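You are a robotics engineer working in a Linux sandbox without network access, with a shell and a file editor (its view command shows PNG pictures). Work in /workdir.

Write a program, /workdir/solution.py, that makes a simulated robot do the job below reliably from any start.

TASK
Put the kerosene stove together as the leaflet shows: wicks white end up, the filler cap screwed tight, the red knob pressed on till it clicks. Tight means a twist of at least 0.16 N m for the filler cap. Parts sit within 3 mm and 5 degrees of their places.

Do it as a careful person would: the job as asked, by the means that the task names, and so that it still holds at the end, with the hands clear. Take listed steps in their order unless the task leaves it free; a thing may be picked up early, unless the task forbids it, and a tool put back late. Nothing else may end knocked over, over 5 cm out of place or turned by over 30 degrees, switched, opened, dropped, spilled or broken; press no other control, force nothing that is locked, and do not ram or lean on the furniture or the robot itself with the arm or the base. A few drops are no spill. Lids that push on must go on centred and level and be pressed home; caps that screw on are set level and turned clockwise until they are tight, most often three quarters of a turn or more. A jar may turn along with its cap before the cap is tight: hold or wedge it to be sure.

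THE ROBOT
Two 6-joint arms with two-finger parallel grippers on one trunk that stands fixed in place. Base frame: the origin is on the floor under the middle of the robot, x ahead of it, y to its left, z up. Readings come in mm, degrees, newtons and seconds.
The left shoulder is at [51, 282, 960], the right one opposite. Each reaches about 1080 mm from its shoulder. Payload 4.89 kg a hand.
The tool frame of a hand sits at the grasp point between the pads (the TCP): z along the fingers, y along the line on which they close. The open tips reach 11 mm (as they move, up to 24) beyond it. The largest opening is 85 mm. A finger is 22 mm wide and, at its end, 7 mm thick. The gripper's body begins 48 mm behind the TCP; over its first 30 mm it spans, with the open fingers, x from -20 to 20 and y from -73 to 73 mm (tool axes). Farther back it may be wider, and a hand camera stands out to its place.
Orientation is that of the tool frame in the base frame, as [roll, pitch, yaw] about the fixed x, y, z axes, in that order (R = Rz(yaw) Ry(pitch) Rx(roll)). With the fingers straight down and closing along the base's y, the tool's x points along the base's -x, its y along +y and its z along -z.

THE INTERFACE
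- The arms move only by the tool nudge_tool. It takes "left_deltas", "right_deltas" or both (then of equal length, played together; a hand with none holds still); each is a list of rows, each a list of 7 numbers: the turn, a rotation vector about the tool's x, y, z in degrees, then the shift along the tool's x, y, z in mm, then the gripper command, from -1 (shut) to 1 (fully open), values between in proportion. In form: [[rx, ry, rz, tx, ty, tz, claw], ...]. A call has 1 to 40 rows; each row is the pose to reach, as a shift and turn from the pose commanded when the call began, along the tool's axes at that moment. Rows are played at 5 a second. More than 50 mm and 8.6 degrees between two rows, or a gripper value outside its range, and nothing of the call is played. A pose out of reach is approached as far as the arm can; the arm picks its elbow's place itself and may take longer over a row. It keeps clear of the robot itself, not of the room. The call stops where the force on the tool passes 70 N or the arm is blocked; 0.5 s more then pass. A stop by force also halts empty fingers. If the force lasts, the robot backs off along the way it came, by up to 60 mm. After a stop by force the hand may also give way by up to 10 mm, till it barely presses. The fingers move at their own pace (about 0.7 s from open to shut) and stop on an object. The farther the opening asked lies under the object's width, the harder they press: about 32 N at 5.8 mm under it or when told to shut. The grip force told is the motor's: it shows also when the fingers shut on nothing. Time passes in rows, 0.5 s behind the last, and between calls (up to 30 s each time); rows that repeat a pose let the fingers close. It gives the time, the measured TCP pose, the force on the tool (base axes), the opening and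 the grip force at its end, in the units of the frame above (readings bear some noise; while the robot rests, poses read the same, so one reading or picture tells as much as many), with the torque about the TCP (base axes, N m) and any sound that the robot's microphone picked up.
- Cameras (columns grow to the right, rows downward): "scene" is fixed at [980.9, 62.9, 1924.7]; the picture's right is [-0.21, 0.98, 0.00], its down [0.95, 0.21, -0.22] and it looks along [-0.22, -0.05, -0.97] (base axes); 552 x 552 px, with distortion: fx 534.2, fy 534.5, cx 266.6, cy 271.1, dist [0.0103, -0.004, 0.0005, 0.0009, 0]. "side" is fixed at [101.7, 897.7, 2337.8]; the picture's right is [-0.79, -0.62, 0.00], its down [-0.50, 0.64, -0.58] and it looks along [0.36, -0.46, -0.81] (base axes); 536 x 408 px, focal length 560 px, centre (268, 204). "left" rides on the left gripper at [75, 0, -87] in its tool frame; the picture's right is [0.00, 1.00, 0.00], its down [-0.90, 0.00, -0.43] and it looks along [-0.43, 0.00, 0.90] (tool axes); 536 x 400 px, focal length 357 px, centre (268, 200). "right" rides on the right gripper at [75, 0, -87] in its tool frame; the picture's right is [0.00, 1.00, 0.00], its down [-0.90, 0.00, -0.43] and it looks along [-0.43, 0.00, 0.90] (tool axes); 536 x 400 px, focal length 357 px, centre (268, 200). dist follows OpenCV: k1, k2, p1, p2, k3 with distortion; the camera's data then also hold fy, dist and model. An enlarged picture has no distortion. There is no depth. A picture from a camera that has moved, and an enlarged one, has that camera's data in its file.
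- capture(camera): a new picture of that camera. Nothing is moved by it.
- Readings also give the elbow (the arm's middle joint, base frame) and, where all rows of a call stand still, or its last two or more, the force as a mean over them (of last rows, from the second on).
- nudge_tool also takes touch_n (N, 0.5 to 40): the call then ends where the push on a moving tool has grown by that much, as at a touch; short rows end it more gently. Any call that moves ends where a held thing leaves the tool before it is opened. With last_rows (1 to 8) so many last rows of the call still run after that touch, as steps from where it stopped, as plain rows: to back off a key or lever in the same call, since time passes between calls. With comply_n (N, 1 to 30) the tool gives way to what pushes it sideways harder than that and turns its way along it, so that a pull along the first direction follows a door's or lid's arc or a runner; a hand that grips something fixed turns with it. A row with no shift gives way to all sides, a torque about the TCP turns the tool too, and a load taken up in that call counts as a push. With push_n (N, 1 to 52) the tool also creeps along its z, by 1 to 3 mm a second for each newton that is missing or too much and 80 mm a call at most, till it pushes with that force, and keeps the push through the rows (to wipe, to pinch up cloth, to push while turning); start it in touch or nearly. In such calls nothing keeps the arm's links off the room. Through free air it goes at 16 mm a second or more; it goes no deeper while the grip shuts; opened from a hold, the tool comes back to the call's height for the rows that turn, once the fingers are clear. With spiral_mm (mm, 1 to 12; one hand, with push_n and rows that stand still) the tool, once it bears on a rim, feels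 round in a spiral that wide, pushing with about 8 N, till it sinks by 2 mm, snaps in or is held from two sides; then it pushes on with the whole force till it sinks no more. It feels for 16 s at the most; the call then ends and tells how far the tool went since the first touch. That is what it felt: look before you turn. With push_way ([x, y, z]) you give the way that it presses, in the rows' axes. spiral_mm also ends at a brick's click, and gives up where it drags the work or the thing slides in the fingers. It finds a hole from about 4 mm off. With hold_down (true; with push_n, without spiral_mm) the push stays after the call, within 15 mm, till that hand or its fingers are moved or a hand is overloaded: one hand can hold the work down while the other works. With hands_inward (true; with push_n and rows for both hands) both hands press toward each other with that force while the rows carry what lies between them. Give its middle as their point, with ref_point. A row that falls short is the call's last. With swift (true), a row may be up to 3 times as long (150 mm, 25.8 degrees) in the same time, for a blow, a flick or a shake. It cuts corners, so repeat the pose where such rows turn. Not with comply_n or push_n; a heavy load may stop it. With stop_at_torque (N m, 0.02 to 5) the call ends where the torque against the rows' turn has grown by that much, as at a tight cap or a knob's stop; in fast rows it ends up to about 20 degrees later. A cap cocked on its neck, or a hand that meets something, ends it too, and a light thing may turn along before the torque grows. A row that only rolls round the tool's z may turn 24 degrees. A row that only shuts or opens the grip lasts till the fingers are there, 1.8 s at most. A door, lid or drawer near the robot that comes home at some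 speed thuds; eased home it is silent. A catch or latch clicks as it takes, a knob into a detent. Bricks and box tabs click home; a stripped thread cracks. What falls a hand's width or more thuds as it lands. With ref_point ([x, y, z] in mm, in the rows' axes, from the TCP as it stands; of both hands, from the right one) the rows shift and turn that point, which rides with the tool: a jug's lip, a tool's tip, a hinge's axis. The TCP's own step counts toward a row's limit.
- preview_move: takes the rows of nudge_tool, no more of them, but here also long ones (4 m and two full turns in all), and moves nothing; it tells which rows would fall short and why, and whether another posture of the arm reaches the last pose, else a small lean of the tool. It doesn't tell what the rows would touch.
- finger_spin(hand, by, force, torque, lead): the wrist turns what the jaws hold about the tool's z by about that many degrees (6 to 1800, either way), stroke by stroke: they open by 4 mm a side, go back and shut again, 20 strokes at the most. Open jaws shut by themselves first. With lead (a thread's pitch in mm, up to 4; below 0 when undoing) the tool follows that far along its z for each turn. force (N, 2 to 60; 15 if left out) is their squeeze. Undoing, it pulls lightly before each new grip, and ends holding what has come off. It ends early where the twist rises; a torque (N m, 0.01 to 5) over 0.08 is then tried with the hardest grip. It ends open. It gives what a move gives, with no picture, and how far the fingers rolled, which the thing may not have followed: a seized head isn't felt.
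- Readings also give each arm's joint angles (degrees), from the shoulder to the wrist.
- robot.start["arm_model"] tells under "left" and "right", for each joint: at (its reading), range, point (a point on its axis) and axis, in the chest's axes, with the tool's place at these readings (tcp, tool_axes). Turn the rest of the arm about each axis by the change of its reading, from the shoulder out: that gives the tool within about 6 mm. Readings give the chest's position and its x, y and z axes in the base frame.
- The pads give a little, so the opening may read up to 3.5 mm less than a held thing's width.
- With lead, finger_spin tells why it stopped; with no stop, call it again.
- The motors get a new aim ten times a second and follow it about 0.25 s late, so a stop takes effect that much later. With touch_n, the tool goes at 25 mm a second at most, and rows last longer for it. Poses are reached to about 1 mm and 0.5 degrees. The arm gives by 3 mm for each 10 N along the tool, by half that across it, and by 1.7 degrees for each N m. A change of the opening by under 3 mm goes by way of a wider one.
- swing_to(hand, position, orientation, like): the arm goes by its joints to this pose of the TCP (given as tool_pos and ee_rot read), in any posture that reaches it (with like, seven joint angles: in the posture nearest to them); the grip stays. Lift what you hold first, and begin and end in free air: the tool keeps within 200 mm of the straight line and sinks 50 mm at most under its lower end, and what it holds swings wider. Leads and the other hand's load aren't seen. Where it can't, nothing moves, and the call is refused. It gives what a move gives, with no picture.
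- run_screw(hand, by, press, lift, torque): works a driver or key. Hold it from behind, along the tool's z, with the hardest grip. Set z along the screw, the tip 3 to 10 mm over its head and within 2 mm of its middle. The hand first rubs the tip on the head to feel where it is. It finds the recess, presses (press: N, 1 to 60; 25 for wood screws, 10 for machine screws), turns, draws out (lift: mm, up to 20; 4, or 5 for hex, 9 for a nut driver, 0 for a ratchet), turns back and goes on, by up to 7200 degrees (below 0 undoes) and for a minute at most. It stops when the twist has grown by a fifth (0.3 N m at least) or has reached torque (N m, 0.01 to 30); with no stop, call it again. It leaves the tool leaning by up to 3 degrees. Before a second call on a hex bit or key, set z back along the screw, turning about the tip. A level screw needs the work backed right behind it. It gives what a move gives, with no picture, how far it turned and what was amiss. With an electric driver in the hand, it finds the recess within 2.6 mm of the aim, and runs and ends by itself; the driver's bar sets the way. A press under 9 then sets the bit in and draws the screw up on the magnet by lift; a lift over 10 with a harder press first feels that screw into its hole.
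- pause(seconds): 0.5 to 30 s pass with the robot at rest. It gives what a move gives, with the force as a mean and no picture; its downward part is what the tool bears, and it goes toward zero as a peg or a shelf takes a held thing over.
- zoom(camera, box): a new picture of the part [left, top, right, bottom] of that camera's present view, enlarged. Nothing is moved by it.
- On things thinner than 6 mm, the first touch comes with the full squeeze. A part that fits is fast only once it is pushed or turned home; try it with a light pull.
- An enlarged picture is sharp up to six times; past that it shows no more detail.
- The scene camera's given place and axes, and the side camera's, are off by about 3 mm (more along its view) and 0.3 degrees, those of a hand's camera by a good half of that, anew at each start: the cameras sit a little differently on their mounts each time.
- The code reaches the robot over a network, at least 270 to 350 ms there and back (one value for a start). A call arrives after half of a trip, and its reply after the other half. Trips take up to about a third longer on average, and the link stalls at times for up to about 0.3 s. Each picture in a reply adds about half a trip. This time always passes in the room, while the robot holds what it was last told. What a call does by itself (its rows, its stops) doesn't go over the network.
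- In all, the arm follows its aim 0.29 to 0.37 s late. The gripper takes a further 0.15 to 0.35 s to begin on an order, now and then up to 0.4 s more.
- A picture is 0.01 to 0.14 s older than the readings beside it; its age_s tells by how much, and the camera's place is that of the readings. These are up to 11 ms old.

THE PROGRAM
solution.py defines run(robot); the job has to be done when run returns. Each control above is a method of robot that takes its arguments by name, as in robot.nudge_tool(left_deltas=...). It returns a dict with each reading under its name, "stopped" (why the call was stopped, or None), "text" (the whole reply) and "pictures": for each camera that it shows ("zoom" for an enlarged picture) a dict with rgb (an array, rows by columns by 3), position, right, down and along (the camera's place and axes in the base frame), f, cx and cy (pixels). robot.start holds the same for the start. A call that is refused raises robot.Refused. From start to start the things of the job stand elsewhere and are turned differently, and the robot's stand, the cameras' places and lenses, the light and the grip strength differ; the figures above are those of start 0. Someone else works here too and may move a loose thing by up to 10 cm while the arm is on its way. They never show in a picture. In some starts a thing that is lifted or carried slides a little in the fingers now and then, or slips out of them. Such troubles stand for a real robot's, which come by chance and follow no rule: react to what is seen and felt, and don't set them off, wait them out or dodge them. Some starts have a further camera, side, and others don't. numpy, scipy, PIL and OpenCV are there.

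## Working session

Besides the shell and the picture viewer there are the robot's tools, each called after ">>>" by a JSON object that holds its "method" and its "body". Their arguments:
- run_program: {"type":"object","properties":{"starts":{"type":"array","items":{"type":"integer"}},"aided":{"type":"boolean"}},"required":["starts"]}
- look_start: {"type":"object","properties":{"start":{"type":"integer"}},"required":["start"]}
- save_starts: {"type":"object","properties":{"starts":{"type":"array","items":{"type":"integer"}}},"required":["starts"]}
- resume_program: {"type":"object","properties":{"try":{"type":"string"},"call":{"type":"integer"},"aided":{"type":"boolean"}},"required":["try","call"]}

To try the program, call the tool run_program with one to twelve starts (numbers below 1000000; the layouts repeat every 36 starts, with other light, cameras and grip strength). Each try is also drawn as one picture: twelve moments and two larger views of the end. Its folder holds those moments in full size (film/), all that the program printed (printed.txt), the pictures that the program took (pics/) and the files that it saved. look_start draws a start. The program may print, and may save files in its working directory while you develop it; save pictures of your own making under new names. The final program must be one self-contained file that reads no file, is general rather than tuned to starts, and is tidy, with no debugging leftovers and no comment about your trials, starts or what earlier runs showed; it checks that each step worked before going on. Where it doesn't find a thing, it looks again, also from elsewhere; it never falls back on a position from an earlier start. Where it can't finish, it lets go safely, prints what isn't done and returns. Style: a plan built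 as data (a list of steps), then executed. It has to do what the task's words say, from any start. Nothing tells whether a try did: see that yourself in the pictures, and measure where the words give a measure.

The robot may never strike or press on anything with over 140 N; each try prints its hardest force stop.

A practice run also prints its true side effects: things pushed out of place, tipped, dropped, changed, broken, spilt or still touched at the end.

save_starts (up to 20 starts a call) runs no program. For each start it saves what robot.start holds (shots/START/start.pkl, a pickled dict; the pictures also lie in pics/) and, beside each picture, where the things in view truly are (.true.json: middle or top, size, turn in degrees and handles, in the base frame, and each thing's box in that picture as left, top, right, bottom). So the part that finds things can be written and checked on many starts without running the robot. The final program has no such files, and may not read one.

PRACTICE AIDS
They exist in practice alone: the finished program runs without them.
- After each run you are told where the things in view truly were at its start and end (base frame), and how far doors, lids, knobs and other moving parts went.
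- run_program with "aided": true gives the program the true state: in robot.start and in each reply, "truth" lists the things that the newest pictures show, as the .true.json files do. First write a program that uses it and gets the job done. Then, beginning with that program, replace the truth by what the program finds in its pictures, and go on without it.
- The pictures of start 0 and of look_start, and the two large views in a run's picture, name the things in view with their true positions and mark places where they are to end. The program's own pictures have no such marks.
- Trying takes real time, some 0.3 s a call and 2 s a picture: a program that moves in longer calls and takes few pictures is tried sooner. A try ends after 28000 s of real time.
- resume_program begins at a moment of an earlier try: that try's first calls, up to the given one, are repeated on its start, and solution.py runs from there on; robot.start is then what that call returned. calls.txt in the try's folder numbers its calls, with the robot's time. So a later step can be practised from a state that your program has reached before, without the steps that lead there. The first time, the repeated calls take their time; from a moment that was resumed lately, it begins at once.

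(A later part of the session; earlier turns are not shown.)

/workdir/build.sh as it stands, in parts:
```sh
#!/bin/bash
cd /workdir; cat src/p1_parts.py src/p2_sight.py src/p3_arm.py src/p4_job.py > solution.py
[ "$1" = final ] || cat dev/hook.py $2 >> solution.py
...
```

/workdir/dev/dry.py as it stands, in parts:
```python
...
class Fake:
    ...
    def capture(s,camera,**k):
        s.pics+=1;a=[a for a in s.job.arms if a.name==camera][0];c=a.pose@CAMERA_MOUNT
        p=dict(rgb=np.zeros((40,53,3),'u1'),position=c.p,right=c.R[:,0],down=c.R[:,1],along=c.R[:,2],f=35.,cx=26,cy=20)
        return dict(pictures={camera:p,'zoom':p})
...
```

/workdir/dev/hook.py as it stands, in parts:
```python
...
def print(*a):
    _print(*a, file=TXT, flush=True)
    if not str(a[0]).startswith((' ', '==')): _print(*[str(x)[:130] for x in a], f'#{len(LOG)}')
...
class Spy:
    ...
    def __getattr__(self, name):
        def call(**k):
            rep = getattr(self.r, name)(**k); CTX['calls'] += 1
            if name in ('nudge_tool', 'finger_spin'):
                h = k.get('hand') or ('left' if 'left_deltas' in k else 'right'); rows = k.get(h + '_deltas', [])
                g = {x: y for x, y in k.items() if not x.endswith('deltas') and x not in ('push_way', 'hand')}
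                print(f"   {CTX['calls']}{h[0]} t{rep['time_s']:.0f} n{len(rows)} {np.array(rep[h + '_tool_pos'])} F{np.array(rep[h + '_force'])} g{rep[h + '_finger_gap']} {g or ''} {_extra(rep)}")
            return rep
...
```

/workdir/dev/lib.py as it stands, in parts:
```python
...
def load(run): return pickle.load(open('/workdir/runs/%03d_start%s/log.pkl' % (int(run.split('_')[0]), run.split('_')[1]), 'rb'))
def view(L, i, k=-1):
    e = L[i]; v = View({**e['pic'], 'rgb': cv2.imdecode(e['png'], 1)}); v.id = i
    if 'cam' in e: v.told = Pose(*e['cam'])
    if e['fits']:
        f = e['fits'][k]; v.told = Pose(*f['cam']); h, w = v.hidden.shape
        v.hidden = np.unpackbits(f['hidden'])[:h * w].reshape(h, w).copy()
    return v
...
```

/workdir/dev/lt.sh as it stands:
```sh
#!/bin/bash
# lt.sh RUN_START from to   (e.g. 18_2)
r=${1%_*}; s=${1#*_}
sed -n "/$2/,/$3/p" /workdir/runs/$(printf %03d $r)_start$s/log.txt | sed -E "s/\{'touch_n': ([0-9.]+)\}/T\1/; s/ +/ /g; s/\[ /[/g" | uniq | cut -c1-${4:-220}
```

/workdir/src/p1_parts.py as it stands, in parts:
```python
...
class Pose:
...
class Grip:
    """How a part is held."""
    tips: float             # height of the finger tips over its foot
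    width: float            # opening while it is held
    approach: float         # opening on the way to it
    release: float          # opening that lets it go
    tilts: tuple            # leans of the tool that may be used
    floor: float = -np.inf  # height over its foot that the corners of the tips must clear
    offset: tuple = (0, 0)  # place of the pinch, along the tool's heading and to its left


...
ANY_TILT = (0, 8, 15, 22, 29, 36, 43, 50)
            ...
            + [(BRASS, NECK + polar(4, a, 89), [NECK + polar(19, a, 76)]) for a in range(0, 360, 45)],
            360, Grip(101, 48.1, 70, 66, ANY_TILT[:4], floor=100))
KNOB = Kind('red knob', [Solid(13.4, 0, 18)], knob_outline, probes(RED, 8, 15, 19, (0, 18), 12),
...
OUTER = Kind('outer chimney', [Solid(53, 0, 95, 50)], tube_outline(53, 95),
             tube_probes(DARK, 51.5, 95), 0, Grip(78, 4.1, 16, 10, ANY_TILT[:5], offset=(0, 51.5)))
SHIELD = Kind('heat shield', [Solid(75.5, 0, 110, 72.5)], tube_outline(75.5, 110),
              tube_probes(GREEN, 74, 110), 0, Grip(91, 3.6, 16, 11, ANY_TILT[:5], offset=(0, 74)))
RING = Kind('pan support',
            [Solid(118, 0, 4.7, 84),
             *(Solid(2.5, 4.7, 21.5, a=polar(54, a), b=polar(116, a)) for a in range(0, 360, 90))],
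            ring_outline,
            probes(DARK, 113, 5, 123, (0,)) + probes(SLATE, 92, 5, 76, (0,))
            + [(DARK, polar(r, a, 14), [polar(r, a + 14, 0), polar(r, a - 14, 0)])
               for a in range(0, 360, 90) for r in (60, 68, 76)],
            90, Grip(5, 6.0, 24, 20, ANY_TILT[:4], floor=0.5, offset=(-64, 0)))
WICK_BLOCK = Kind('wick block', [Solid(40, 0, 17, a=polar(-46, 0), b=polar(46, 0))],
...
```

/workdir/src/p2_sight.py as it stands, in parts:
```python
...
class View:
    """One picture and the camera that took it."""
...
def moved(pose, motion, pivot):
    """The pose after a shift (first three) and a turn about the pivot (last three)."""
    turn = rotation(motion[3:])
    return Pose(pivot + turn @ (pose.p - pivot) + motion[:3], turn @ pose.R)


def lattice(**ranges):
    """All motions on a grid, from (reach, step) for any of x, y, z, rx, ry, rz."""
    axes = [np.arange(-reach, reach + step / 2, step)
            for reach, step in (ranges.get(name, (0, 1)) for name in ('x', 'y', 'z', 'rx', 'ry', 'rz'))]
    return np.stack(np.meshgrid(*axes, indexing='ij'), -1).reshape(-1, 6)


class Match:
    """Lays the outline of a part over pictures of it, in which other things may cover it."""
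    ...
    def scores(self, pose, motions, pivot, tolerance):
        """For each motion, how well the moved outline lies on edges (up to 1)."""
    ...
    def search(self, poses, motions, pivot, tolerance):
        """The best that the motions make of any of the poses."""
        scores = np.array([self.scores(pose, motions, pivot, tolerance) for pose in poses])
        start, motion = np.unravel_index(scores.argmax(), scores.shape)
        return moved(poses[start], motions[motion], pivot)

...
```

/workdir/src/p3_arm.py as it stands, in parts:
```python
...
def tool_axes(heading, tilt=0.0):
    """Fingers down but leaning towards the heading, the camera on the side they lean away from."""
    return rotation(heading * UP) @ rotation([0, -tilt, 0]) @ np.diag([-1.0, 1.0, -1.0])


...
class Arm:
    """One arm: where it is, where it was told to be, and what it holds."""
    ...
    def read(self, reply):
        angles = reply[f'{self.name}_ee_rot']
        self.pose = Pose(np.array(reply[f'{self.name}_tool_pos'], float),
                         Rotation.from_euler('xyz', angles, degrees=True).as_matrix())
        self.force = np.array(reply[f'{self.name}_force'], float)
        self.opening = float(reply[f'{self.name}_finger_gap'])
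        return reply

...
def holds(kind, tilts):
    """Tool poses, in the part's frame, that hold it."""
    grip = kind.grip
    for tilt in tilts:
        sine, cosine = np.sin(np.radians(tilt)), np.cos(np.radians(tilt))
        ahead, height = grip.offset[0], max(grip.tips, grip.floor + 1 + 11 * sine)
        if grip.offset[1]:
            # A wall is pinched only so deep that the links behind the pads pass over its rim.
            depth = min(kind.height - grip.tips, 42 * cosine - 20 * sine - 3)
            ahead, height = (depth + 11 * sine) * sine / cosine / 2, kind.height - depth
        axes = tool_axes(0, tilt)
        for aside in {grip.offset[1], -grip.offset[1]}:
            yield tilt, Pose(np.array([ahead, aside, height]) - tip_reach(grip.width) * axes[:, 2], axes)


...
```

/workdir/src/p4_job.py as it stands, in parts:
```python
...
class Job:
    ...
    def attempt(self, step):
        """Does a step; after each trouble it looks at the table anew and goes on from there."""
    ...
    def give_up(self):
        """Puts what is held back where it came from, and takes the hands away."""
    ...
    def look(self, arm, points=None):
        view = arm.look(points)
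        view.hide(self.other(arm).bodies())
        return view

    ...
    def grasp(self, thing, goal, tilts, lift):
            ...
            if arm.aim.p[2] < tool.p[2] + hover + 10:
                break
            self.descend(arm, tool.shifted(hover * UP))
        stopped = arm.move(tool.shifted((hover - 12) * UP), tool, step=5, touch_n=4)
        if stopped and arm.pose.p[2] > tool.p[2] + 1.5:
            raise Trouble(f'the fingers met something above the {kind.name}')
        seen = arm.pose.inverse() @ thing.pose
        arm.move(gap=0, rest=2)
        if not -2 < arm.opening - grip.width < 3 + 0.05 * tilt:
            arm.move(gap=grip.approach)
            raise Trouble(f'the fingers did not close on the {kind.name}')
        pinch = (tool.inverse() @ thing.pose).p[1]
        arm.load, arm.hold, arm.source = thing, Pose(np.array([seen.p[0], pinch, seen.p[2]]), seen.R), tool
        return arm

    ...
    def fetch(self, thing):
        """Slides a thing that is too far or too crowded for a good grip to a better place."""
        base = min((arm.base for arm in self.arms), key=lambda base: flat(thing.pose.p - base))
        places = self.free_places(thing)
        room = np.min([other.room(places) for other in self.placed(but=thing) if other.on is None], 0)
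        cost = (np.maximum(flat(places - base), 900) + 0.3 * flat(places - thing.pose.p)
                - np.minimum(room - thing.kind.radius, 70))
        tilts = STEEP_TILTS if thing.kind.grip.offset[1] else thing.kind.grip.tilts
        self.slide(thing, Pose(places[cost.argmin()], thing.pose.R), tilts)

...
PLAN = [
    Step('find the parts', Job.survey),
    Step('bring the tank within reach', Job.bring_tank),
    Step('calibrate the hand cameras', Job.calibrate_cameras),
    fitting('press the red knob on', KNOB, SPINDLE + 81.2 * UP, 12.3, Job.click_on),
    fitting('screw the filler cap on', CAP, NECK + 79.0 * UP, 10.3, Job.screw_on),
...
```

View /tmp/v.png

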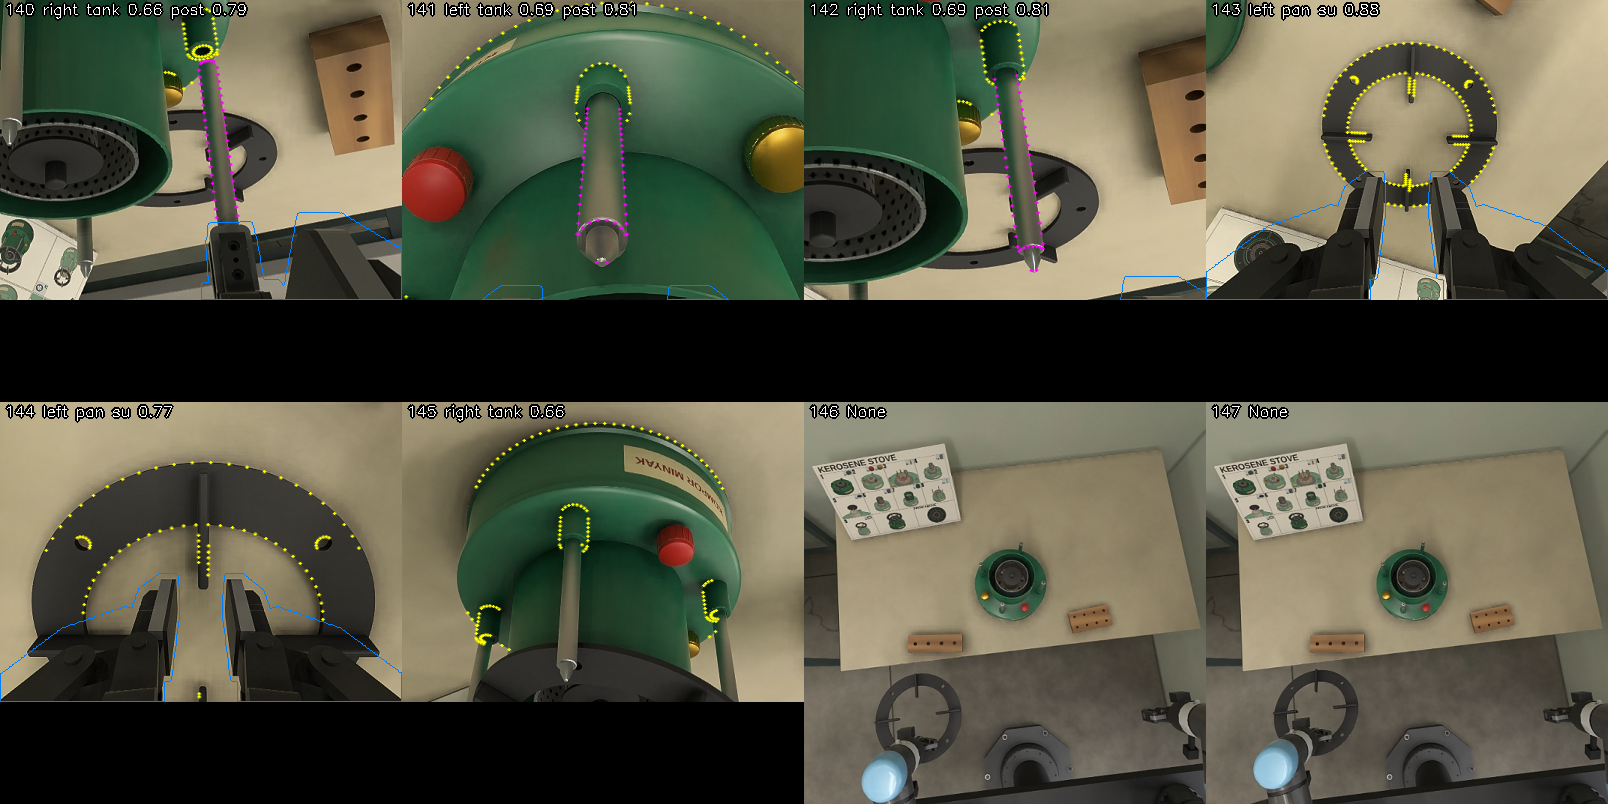

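```bash
cd /workdir && for r in 18_1 18_3; do dev/lt.sh $r "== lay the pan" "== take" 170; done; for d in runs/01[5678]*; do echo $d; grep -c BIG $d/log.txt; grep BIG $d/log.txt | cut -c1-150; done
```

```text
== lay the pan support on (973s real, call 439)
 440l t1136 n11 [870.4 260.3 999.9] F[-0.2 -0.4 -0.4] g24.5 
 see pan support [150] 0.87/180 [925.5 288.9 740.0 lean 0.0 yaw 29.8]
 442l t1146 n40 [870.4 256.8 806.9] F[0.4 0. -0.2] g24.5 T4 
 see pan support [151] 0.76/86 [925.3 289.0 740.0 lean 0.0 yaw 29.8]
 444l t1149 n10 [870.6 256.6 768.3] F[-0.4 -0.5 -0.6] g24.5 T4 
 445l t1151 n2 [870.5 256.6 768.5] F[-0.8 1.5 0.1] g6.2 
 GRASP pan support left head 30 tilt 0 gap 6.2 hold [-63.7 0. 28.1]
 446l t1153 n6 [870.6 256.5 800.7] F[-0.7 0.3 -3.3] g6.2 
 447l t1156 n7 [868.7 256.8 1003.7] F[0.9 -0.3 -3.9] g6.2 
 448l t1159 n12 [744.2 -44.5 1002.9] F[-0.9 0.9 -5.4] g6.2 
 see tank [152] 0.78/134 [804.3 -20.7 740.0 lean 0.0 yaw -159.9]
 450l t1161 n2 [744. -44.2 1001.1] F[-0.3 -0.8 -3.9] g6.2 T4 
 see tank [153, 154] 0.73/49 [804.1 -20.9 740.0 lean 0.0 yaw -160.1]
 see pan support [153, 154] 0.61/220 [803.4 -22.7 972.3 lean 0.5 yaw 20.2]
 see pan support [153, 154] 0.60/220 [803.4 -22.6 972.3 lean 0.5 yaw 20.2]
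 see pan support [153, 154] 0.61/220 [803.4 -22.7 972.3 lean 0.5 yaw 20.2]
 HELD pan support True slid [0.5 -0.1 0.2] turn [0.1 0.4 -0.2] 
 453l t1180 n2 [745.2 -42.4 1001.2] F[-0.1 -0.3 -4. ] g6.2 
 454l t1184 n21 [745.2 -41.3 978.5] F[0.3 -0.7 -3.1] g6.2 T3 TOUCH@19
 455l t1186 n2 [745.3 -41.2 978.6] F[0.1 -0.1 -0.4] g20.1 
 456l t1188 n5 [745.4 -41.8 1020.7] F[0.8 0.8 0.1] g20.1 
 see tank [155, 156] 0.68/79 [804.1 -21.0 740.0 lean 0.0 yaw -160.2]
 see pan support [155, 156] 0.61/226 [804.5 -19.8 949.9 lean 0.1 yaw -159.9]
 see pan support [155, 156] 0.62/229 [804.3 -19.6 949.9 lean 0.1 yaw -159.7]
 SITS pan support True [0.3 1.5 -1.1] lean 0.1
== take the hands away (1036s real, call 458)
== lay the pan support on (845s real, call 410)
 411l t1035 n15 [836.7 352.1 1000.5] F[0.1 -0.4 0.4] g24.5 
 see pan support [142] 0.86/182 [899.5 358.8 740.0 lean 0.0 yaw 9.5]
 413l t1045 n40 [835.8 347.5 807. ] F[1.1 0.4 -0.8] g24.5 T4 
 see pan support [143] 0.84/85 [899.5 358.5 740.0 lean 0.0 yaw 9.4]
 415l t1049 n10 [835.4 347.6 769. ] F[0.1 -0.8 0. ] g24.5 T4 
 416l t1051 n2 [835.5 347.6 769.2] F[0.1 0.2 0.1] g5.9 
 GRASP pan support left head 9 tilt 0 gap 5.9 hold [-65.1 -0. 28.9]
 417l t1053 n6 [835.3 347.9 800.9] F[-0.3 0.1 -2.7] g5.9 
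 418l t1056 n7 [836. 347.8 1002.8] F[0.1 0.2 -3.6] g5.9 
 419l t1060 n14 [756.7 -28.3 1002.2] F[-0.4 0.3 -4. ] g5.9 
 see tank [144] 0.72/130 [815.9 -1.8 740.0 lean 0.0 yaw 23.4]
 421l t1062 n2 [756.8 -28.5 1000.9] F[-0.4 -0.1 -4.3] g5.9 T4 
 see tank [145, 146] 0.70/64 [815.8 -2.1 740.0 lean 0.0 yaw 23.5]
 see pan support [145, 146] 0.70/220 [816.2 -2.5 971.5 lean 0.6 yaw 23.4]
 see pan support [145, 146] 0.69/220 [816.2 -2.5 971.5 lean 0.6 yaw 23.4]
 see pan support [145, 146] 0.70/220 [816.2 -2.5 971.5 lean 0.6 yaw 23.4]
 HELD pan support True slid [-0.1 0.6 0.1] turn [0.2 0.2 0.2] 
 424l t1078 n2 [756.4 -27.8 1001.8] F[-0.6 0.3 -4.3] g5.9 
 425l t1080 n2 [756.4 -27.6 1002.6] F[0.2 1. -3.7] g5.9 
 426l t1081 n2 [755.1 -28.7 1001.9] F[-0.2 1.2 -4.4] g5.9 
 427l t1086 n21 [754.9 -28.2 979.1] F[0.8 -0.2 -2.5] g5.9 T3 TOUCH@19
 428l t1088 n2 [754.9 -28.2 979.1] F[1.5 1.2 -0.4] g19.9 
 429l t1090 n5 [755.4 -28.5 1020.2] F[-0.2 0.8 0.1] g19.9 
 see tank [147, 148] 0.72/78 [815.7 -2.1 740.0 lean 0.0 yaw 23.6]
 see pan support [147, 148] 0.70/226 [815.1 -2.1 950.1 lean 0.0 yaw 23.2]
 see pan support [147, 148] 0.70/226 [815.1 -2.2 950.1 lean 0.1 yaw 23.2]
 see pan support [147, 148] 0.70/226 [815.1 -2.1 950.1 lean 0.0 yaw 23.2]
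 SITS pan support True [-0.6 0. -0.9] lean 0.0
== take the hands away (919s real, call 431)
runs/015_start0
runs/016_start0
runs/017_start0
0
runs/018_start1
0
runs/018_start2
0
runs/018_start3
0
runs/018_start4
0grep: runs/015_start0/log.txt: No such file or directory
grep: runs/015_start0/log.txt: No such file or directory
grep: runs/016_start0/log.txt: No such file or directory
grep: runs/016_start0/log.txt: No such file or directory
```

```bash
cd /workdir; ls runs; ls runs/018_start2 runs/018_start2/film | head -40
```

```text
002_start0
003_start0
004_start0
005_start0
006_start0
007_start0
008_start0
009_start0
010_start0
011_start0
012_start0
013_start0
014_start0
015_start0
016_start0
017_start0
018_start1
018_start2
018_start3
018_start4
runs/018_start2:
calls.txt
film
film.png
log.pkl
log.txt
pics
printed.txt
solution.py

runs/018_start2/film:
00_0s.png
01_36s.png
02_78s.png
03_102s.png
04_129s.png
05_167s.png
06_243s.png
07_379s.png
08_472s.png
09_585s.png
10_731s.png
11_743s.png
```

```bash
cd /workdir/dev && cat > /tmp/a.py <<'E'
from lib import *
L = load('18_4')
for i in (146,147):
    v = view(L,i)
    ring = [Pose(p,R) for n,p,R in L[i]['things'] if n=='pan support'][0]
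    print(ring.p, ring.yaw)
    tool = Pose(np.array([394.4,322.7,1042.9]) if i==146 else np.array([416.3,341.2,1030.7]), tool_axes(0))
    m = Match(RING,[v])
    base = tool @ Pose(np.array([-64.9,0,28.1]), tool_axes(0).T)
    piv = tool([0,0,15])
    best=[]
    for a in range(-40,41,4):
        P = moved(base, np.r_[0,0,0,a*tool.R[:,1]], piv)
        P2 = m.search([P], lattice(x=(24,2),y=(24,2),rz=(16,2)), piv, 1.5)
        best.append((round(float(m.scores(P2,lattice(),piv,1.5)[0]),2),a))
    print(best)
E
cp /tmp/a.py a.py; python a.py; cd ..; python dev/lv.py 18_4 "[145,146]" 2 1.5 raw; grep -n "pan support" -A0 runs/018_start4/printed.txt; sed -n 410,430p runs/018_start4/calls.txt | cut -c1-200
```

```text
[842.17  23.81 978.67] -60.45478567004357
[(0.18, -40), (0.18, -36), (0.23, -32), (0.25, -28), (0.27, -24), (0.32, -20), (0.33, -16), (0.36, -12), (0.4, -8), (0.4, -4), (0.46, 0), (0.49, 4), (0.59, 8), (0.65, 12), (0.68, 16), (0.6, 20), (0.44, 24), (0.43, 28), (0.38, 32), (0.27, 36), (0.23, 40)]
[842.17  23.81 978.67] -60.45478567004357
[(0.17, -40), (0.21, -36), (0.22, -32), (0.26, -28), (0.26, -24), (0.34, -20), (0.3, -16), (0.3, -12), (0.33, -8), (0.34, -4), (0.36, 0), (0.38, 4), (0.44, 8), (0.45, 12), (0.54, 16), (0.65, 20), (0.66, 24), (0.49, 28), (0.44, 32), (0.37, 36), (0.31, 40)]
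(804, 1608, 3)
2:lay the pan support on: the left hand was stopped on its way: stopped in row 3 (left hand): the force on the tool changed by as mu #146
3:lay the pan support on: the left hand was stopped on its way: out of reach #146
4:lay the pan support on: the left hand was stopped on its way: out of reach #147
5:lay the pan support on: the left hand was stopped on its way: out of reach #147
6:lay the pan support on: the pan support slipped out of the fingers #148
7:Not done: lay the pan support on; take the hands away #148
410 1009.1 s capture
411 1018.7 s nudge_tool
412 1019.1 s capture
413 1022.4 s nudge_tool
414 1024.4 s nudge_tool
415 1026.6 s nudge_tool
416 1029.1 s nudge_tool
417 1032.9 s nudge_tool
418 1033.2 s zoom
419 1035.0 s nudge_tool
420 1039.7 s nudge_tool
421 1043.2 s nudge_tool
422 1043.5 s capture
423 1050.1 s nudge_tool
424 1055.0 s nudge_tool
425 1055.4 s capture
426 1062.2 s nudge_tool
427 1066.9 s nudge_tool
```

View /tmp/v.png

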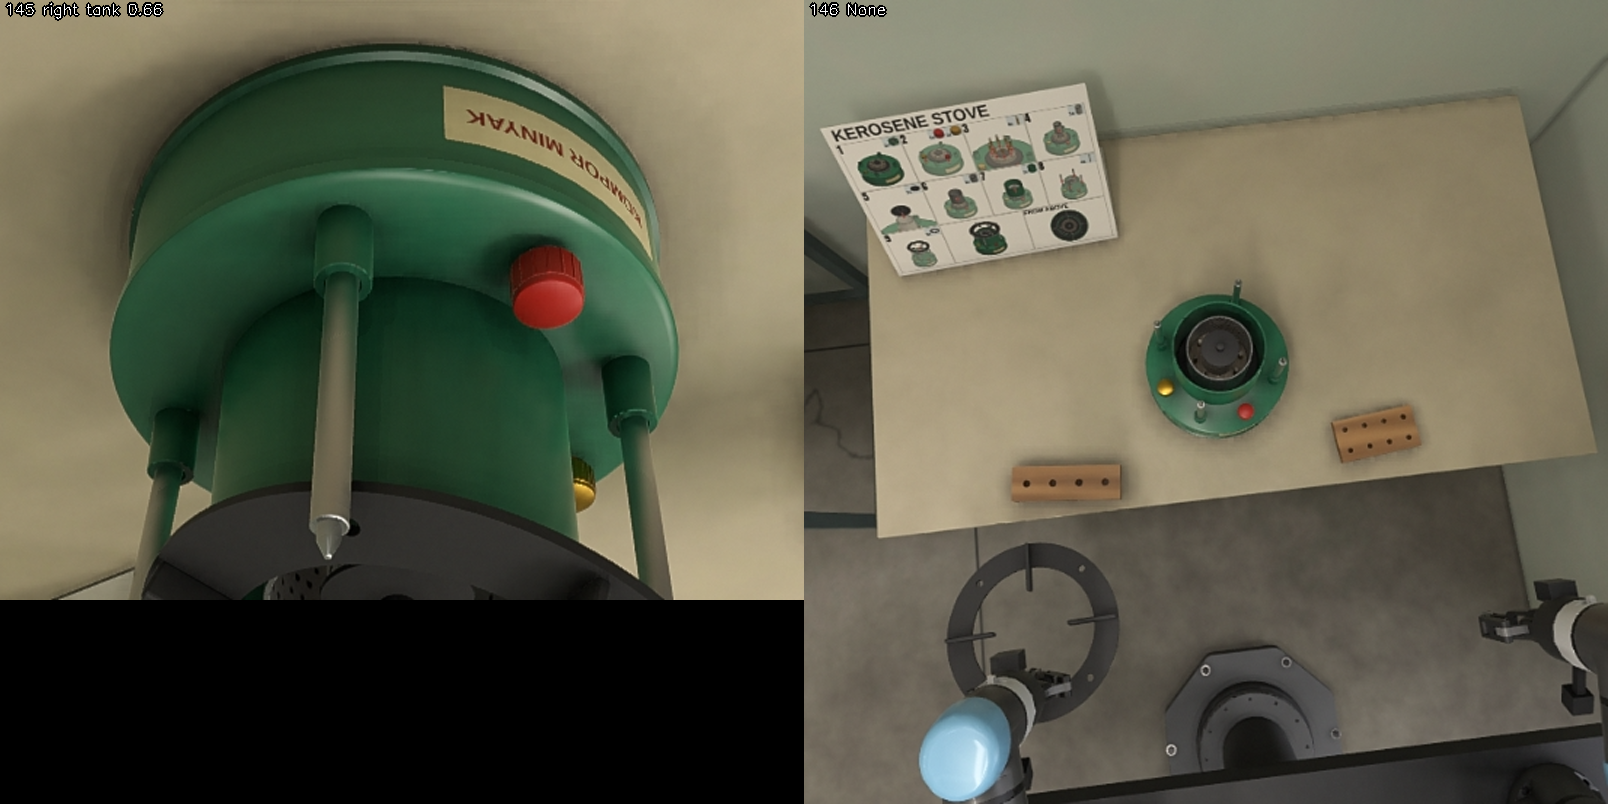

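```bash
cd /workdir && for r in 18_1 18_2 18_3 18_4; do echo "-- $r"; dev/lt.sh $r "== bring the tank" "== calib" 150 | grep -v -E "see|survey" | grep -B2 -A3 -E "GRASP tank|did not close" | head -30; done; ls runs/016_start0 | head; python - <<'E'
import pickle
L=pickle.load(open('/workdir/runs/016_start0/log.pkl','rb'))
print(len(L)); print([(i,e.get('step'),e['arm']) for i,e in enumerate(L)][:80])
E
```

```text
-- 18_1
 17r t59 n2 [896.9 -51.5 873.2] F[-2.3 -0.2 14.5] g0.0 
 18r t62 n1 [897. -51.9 872.9] F[-0.3 0. 0.2] g69.9 
bring the tank within reach: the fingers did not close on the tank
 19r t63 n1 [897.1 -50.8 881.3] F[0.3 -0.1 -0.5] g69.9 
 20r t68 n20 [400.5 -330.2 1040.8] F[0.5 -0.8 0.6] g69.9 
 22r t78 n21 [897.5 -46.6 891.7] F[-0.1 0.4 0.4] g69.9 
 24r t82 n8 [897.5 -50. 862.7] F[0. 0.8 -0.5] g69.9 T4 
 25r t85 n2 [897.7 -50.8 862.9] F[2.8 -2.3 -0.6] g48.8 
 GRASP tank right head 20 tilt 8 gap 48.8 hold [14.7 0. 121.8]
 26r t87 n5 [896.7 -50.9 867.8] F[-0.3 0. -22.2] g48.8 
 27r t90 n4 [873.4 -53.9 875.1] F[0.5 -0.3 -21.1] g48.8 
 28r t92 n7 [874.8 -54.4 863.9] F[1.2 0.5 -20.6] g48.8 
--
 93r t341 n8 [873.7 -54.1 862.7] F[-1.2 0.5 -0.4] g70.3 T4 
 94r t343 n2 [873.4 -53.2 863. ] F[-2.2 3.9 0.2] g48.7 
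 GRASP tank right head 20 tilt 8 gap 48.7 hold [13.8 0. 122. ]
 95r t345 n5 [874. -53.3 866.3] F[1.2 0.2 -22.3] g48.7 
 96r t349 n11 [800.8 -21.1 873.8] F[-0.1 0.1 -22.5] g48.7 
 97r t352 n7 [801.4 -21.8 863. ] F[1.3 -0.4 -18.2] g48.7 
-- 18_2
 19l t65 n2 [869.9 -8.1 873.2] F[-1.5 -0.1 15.8] g0.1 
 20l t67 n1 [870.5 -8.1 872.6] F[0.5 -0.2 1. ] g70.5 
bring the tank within reach: the fingers did not close on the tank
 21l t69 n2 [870.8 -8.3 920.3] F[0.1 0.7 -0.1] g70.5 
 22l t74 n21 [399.5 331.7 1039.2] F[0.2 -0.5 0.2] g70.5 
 23r t77 n13 [400.1 -328.6 1040.5] F[0. 0.2 -0.5] g85.2 
--
 28r t93 n2 [867.8 -8. 873. ] F[-3.9 0. 15.3] g0.0 
 29r t96 n1 [867.8 -8.2 872.6] F[0. 0. -0.7] g70.0 
bring the tank within reach: the fingers did not close on the tank
 30r t97 n1 [867.7 -9.2 879.6] F[0.5 -0.5 0.4] g70.0 
 31r t102 n20 [400.7 -328.3 1038.5] F[0. -0.3 0.5] g70.0 
 33r t112 n20 [867.6 -14.8 890.4] F[-0.3 0.2 0.4] g70.0 
--
 36r t120 n2 [869.1 -9.9 873.1] F[-1.5 -2. 12. ] g0.2 
 37r t122 n1 [869. -9.6 872.8] F[0.7 -1. 0.3] g70.2 
bring the tank within reach: the fingers did not close on the tank
 38r t123 n1 [868. -8.5 878.9] F[0.4 -0.3 -0.6] g70.2 
 39r t128 n20 [397.9 -329.7 1040.5] F[0.3 0.5 0.3] g70.2 
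 41r t139 n20 [868.6 -15.5 893.3] F[0.3 -0.5 -0.6] g70.2 
 43r t142 n8 [870.2 -9.6 862.8] F[0.7 0.1 0.7] g70.2 T4 
 44r t145 n2 [870.1 -9.4 862.9] F[0.4 0.3 0.1] g48.6 
 GRASP tank right head 22 tilt 8 gap 48.6 hold [15.4 0. 121.8]
 45r t147 n5 [870.5 -10.7 867.9] F[0.4 -0.4 -22.6] g48.6 
 46r t150 n7 [822.7 -15.4 875.1] F[0. 0.4 -20.5] g48.6 
 47r t152 n7 [822.2 -14.4 863.7] F[-0.1 -0.1 -21.4] g48.6 
-- 18_3
 16r t59 n8 [861.8 -25. 863.7] F[0.3 -0.3 -1. ] g70.5 T4 
 17r t62 n2 [861.8 -25.4 863.8] F[-0.3 1.2 -0.1] g48.1 
 GRASP tank right head 14 tilt 8 gap 48.1 hold [14.1 0. 122.9]
 18r t64 n5 [862.5 -25.2 868.3] F[-0.5 -0.2 -21.7] g48.1 
 19r t67 n8 [814.1 -1.1 875.2] F[0.1 0.4 -21.5] g48.1 
 20r t70 n7 [814.1 -1.9 864. ] F[-0.2 0.2 -20.9] g48.1 
-- 18_4
calls.txt
film
film.png
log.pkl
pics
printed.txt
solution.py
44
[(0, 'find the parts', None), (1, 'bring the tank within reach', 'left'), (2, 'bring the tank within reach', 'left'), (3, 'bring the tank within reach', 'left'), (4, 'bring the tank within reach', 'left'), (5, 'bring the tank within reach', 'left'), (6, 'calibrate the hand cameras', 'right'), (7, 'calibrate the hand cameras', 'right'), (8, 'calibrate the hand cameras', 'right'), (9, 'calibrate the hand cameras', 'right'), (10, 'calibrate the hand cameras', 'right'), (11, 'red knob', 'right'), (12, 'red knob', 'right'), (13, 'red knob', 'right'), (14, 'filler cap', 'left'), (15, 'filler cap', 'left'), (16, 'filler cap', 'left'), (17, 'flame spreader', 'right'), (18, 'flame spreader', 'right'), (19, 'flame spreader', 'right'), (20, 'inner chimney', 'right'), (21, 'inner chimney', 'right'), (22, 'inner chimney', 'right'), (23, 'outer chimney', 'right'), (24, 'outer chimney', 'right'), (25, 'outer chimney', 'right'), (26, 'heat shield', 'right'), (27, 'heat shield',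 'right'), (28, 'heat shield', 'right'), (29, 'pan support', 'left'), (30, 'pan support', 'left'), (31, 'pan support', 'left'), (32, 'wick block', 'right'), (33, 'wick block', 'right'), (34, 'wick block', 'right'), (35, 'wick', 'right'), (36, 'wick', 'right'), (37, 'wick', 'right'), (38, 'post block', 'left'), (39, 'post block', 'left'), (40, 'post block', 'left'), (41, 'post', 'left'), (42, 'post', 'left'), (43, 'post', 'left')]
```

```bash
cd /workdir && python dev/lv.py 16_0 "[29,30,31,3,36,42]" 3 1.0 raw
```

```text
(800, 1608, 3)
```

View /tmp/v.png

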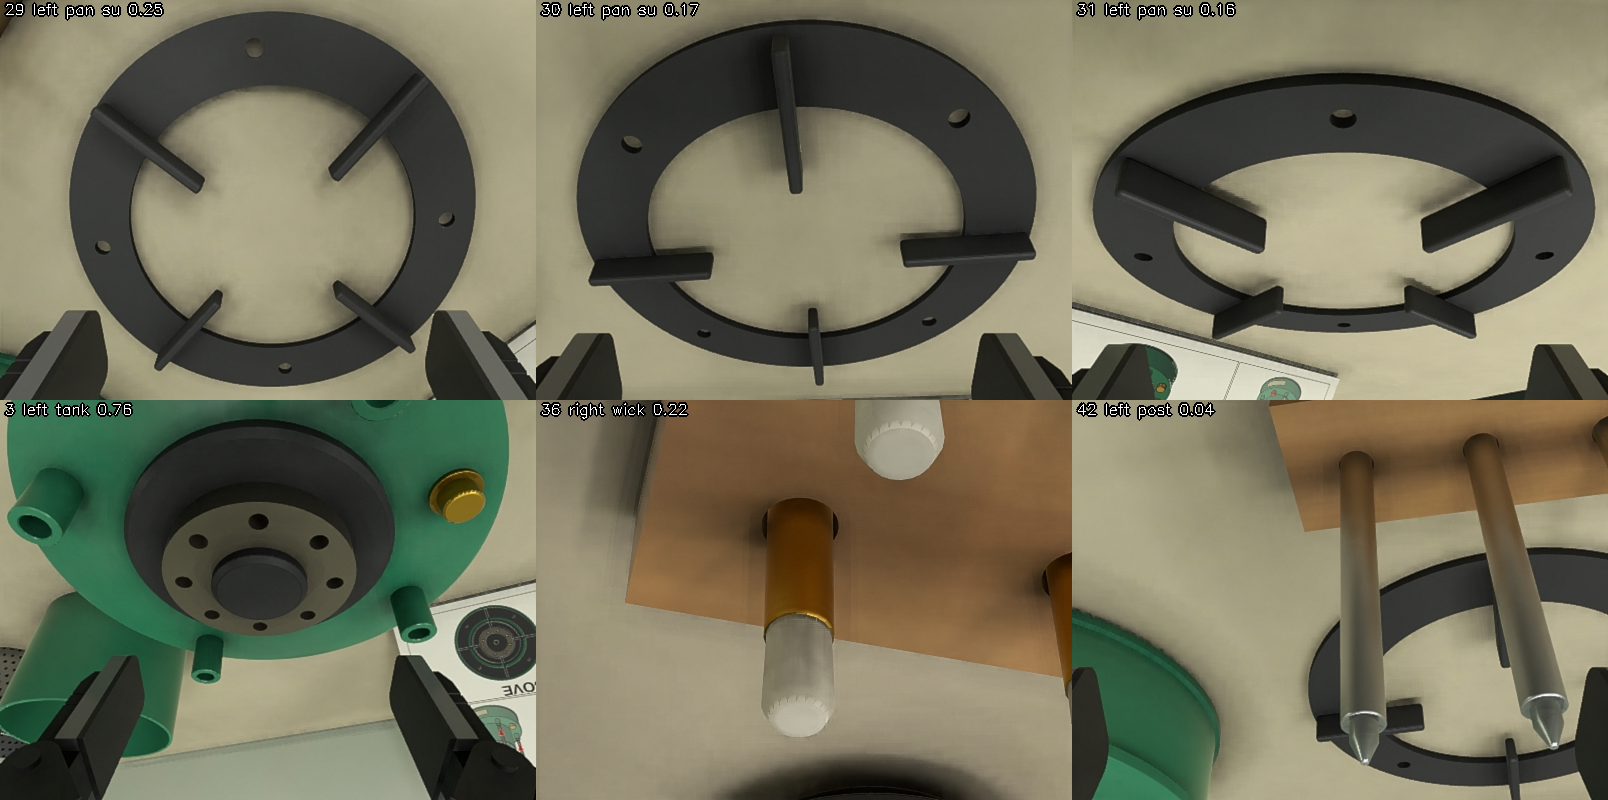

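```bash
cd /workdir && dev/lt.sh 18_2 "== set the inner" "END" 170 | head -30; python dev/lv.py 18_2 "[92]" 1 1.7 raw
```

```text
== set the inner chimney on (630s real, call 268)
 269r t700 n17 [871.9 -469.7 898.2] F[0.6 -0.3 -0.4] g75.5 
 see inner chimney [90] 0.88/112 [869.5 -466.5 740.0 lean 0.0 yaw 0.0]
 see outer chimney [90] 0.90/49 [1067.2 -460.7 740.0 lean 0.0 yaw 0.0]
 271r t703 n9 [868.6 -466.3 857.4] F[0. 0.2 0. ] g75.5 T4 
 see inner chimney [91] 0.91/112 [869.3 -466.8 740.0 lean 0.0 yaw 0.0]
 see outer chimney [91] 0.97/37 [1067.2 -460.9 740.0 lean 0.0 yaw 0.0]
 273r t707 n10 [868.6 -467.2 815.1] F[0. -0.3 0.4] g75.5 T4 
 274r t709 n2 [868.6 -467.2 815.4] F[0.4 -0.3 -0.2] g56.3 
 GRASP inner chimney right head -10 tilt 0 gap 56.3 hold [-0.7 0. 75.1]
 275r t711 n6 [868.4 -466.9 846.9] F[-0.2 1. -0.3] g56.3 
 276r t713 n4 [866.7 -466.8 956.2] F[0.1 0.1 -0.4] g56.3 
 277r t716 n17 [848.3 -249.9 956. ] F[-0.4 1.1 0.3] g0.2 heard: thud | stopped in row 10 (right hand): the held thing left the tool; the commanded pose is now the measure
set the inner chimney on: the inner chimney slipped out of the fingers
 278l t719 n12 [398.5 328.4 1041.5] F[-0.2 0.3 -0.8] g85.0 
 279r t724 n17 [398.7 -332. 1041. ] F[-0.3 -0.3 -1.4] g0.2 
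 survey tank 0.90 [825.2 -18.2 740.0 lean 0.0 yaw -177.0]
 survey heat shield 0.85 [980.3 -252.8 740.0 lean 0.0 yaw 0.0]
 survey pan support 0.82 [975.7 288.9 740.0 lean 0.0 yaw 6.0]
 survey wick block 0.92 [762.0 -247.0 740.0 lean 0.0 yaw 87.0]
 survey post block 0.77 [724.3 322.8 740.0 lean 0.0 yaw 90.0]
 survey flame spreader 0.93 [852.0 -265.7 740.0 lean 0.0 yaw 0.0]
 survey outer chimney 0.87 [1068.9 -462.8 740.0 lean 0.0 yaw 0.0]
 survey inner chimney 0.70 [1127.7 678.1 740.0 lean 0.0 yaw 0.0]
set the inner chimney on: there is no way to grip the inner chimney
 survey tank 0.90 [827.2 -15.6 740.0 lean 0.0 yaw -177.0]
 survey heat shield 0.86 [980.3 -252.9 740.0 lean 0.0 yaw 0.0]
 survey pan support 0.81 [975.9 288.2 740.0 lean 0.0 yaw 6.0]
 survey wick block 0.93 [762.1 -247.2 740.0 lean 0.0 yaw 87.0]
 survey post block 0.75 [724.4 323.3 740.0 lean 0.0 yaw 90.0]
(911, 911, 3)
```

View /tmp/v.png

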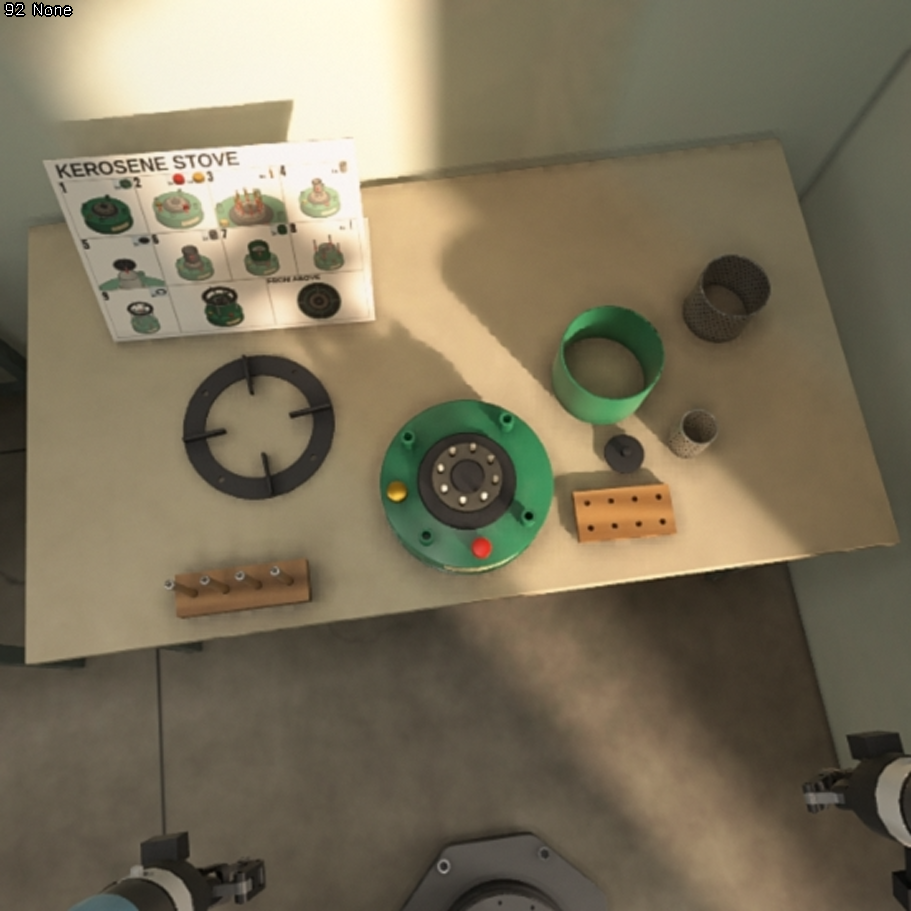

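```bash
cd /workdir && python - <<'E'
import re
def sub(f, a, b):
    s = open(f).read(); assert s.count(a) == 1, (f, a, s.count(a)); open(f, 'w').write(s.replace(a, b))
p1, p3, p4 = 'src/p1_parts.py', 'src/p3_arm.py', 'src/p4_job.py'
sub(p1, "    offset: tuple = (0, 0)  # place of the pinch, along the tool's heading and to its left", "    aside: float = 0.0      # how far from its axis the pinch lies, along the line of closing")
sub(p1, "Grip(101, 48.1, 70, 66, ANY_TILT[:4], floor=100)", "Grip(99, 48.1, 62, 62, ANY_TILT[:4], floor=97.5)")
sub(p1, "offset=(0, 51.5)", "aside=51.5")
sub(p1, "offset=(0, 74)", "aside=74")
sub(p1, "Grip(5, 6.0, 24, 20, ANY_TILT[:4], floor=0.5, offset=(-64, 0))", "Grip(7, 62.0, 82, 78, ANY_TILT[:4], floor=5.5, aside=83)")
sub(p3, "ahead, height = grip.offset[0], max(", "ahead, height = 0.0, max(")
sub(p3, "        if grip.offset[1]:", "        if grip.aside:")
sub(p3, "min(kind.height - grip.tips, 42 * cosine", "min(kind.height - height, 42 * cosine")
sub(p3, "{grip.offset[1], -grip.offset[1]}", "{grip.aside, -grip.aside}")
sub(p4, "thing.kind.grip.offset[1]", "thing.kind.grip.aside")
sub(p4, "if not -2 < arm.opening - grip.width < 3 + 0.05 * tilt:", "if not -2 - 3 * (kind is RING) < arm.opening - grip.width < 3 + 0.05 * tilt + 3 * (kind is RING):")
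h = open('dev/hook.py').read()
h = h.replace("g{rep[h + '_finger_gap']} {g", "g{rep[h + '_finger_gap']}/{rep[h + '_grip_force']:.0f} {g")
open('dev/hook.py', 'w').write(h)
open('dev/stats.py', 'w').write('''
Job.TRIES = 3
def _run(robot):
    job = Job(robot); lost = 0
    for index, step in enumerate(PLAN):
        if not job.attempt(step):
            print('FAILED', step.title); lost += 1
            job.give_up()
            for t in job.things:
                if t.pose is None: job.things.remove(t); break
            if index < 3 or lost > 2: return
    print('The stove is put together.')
_check = Arm.check_load
def check_load(self):
    try: _check(self)
    except Trouble:
        self.look(); v = View(self.robot.capture(camera='scene')['pictures']['scene']); raise
Arm.check_load = check_load
''')
E
cd dev && python dry.py "[2,4,9]" && cd .. && ./build.sh dev dev/stats.py
```

```text
2 tank:l8/-17>-17[820.  -6.] red k:r0/-10>23 fille:l0/-40>-67 inner:r0/-10>23 flame:r8/0>23 outer:r29/-20>13!20 heat :r15/0>13 post:l8/0>-27 post:l29/0>-27 post:l15/10>-17 post:l0/10>-17 pan s:l8/9>3 | rows 1794 calls 231 pics 58 spare 8 16s
4 tank:l0/-20>-20[807.  12.] red k:r0/-20>20 fille:l0/-10>-40 inner:r0/-10>20 flame:r8/0>20 outer:r15/-10>20!18 heat :r8/-20>20 post:l8/-6>-30 post:l22/-6>-20 post:l0/4>-10 post:l0/4>-20 pan s:l0/24>30 | rows 1838 calls 232 pics 59 spare 6 15s
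9 red k:r0/-10>30 fille:l0/-10>-70 tank:l0/-10>-10[755. 102.] inner:r8/0>30 flame:r8/0>30 outer:r8/-10>20!13 heat :r8/-10>20 post:l0/3>-20 post:l8/3>-20 post:l0/13>-10 post:l0/13>-10 pan s:l0/-15>-0 | rows 1856 calls 235 pics 59 spare 6 14s
1539 solution.py
```

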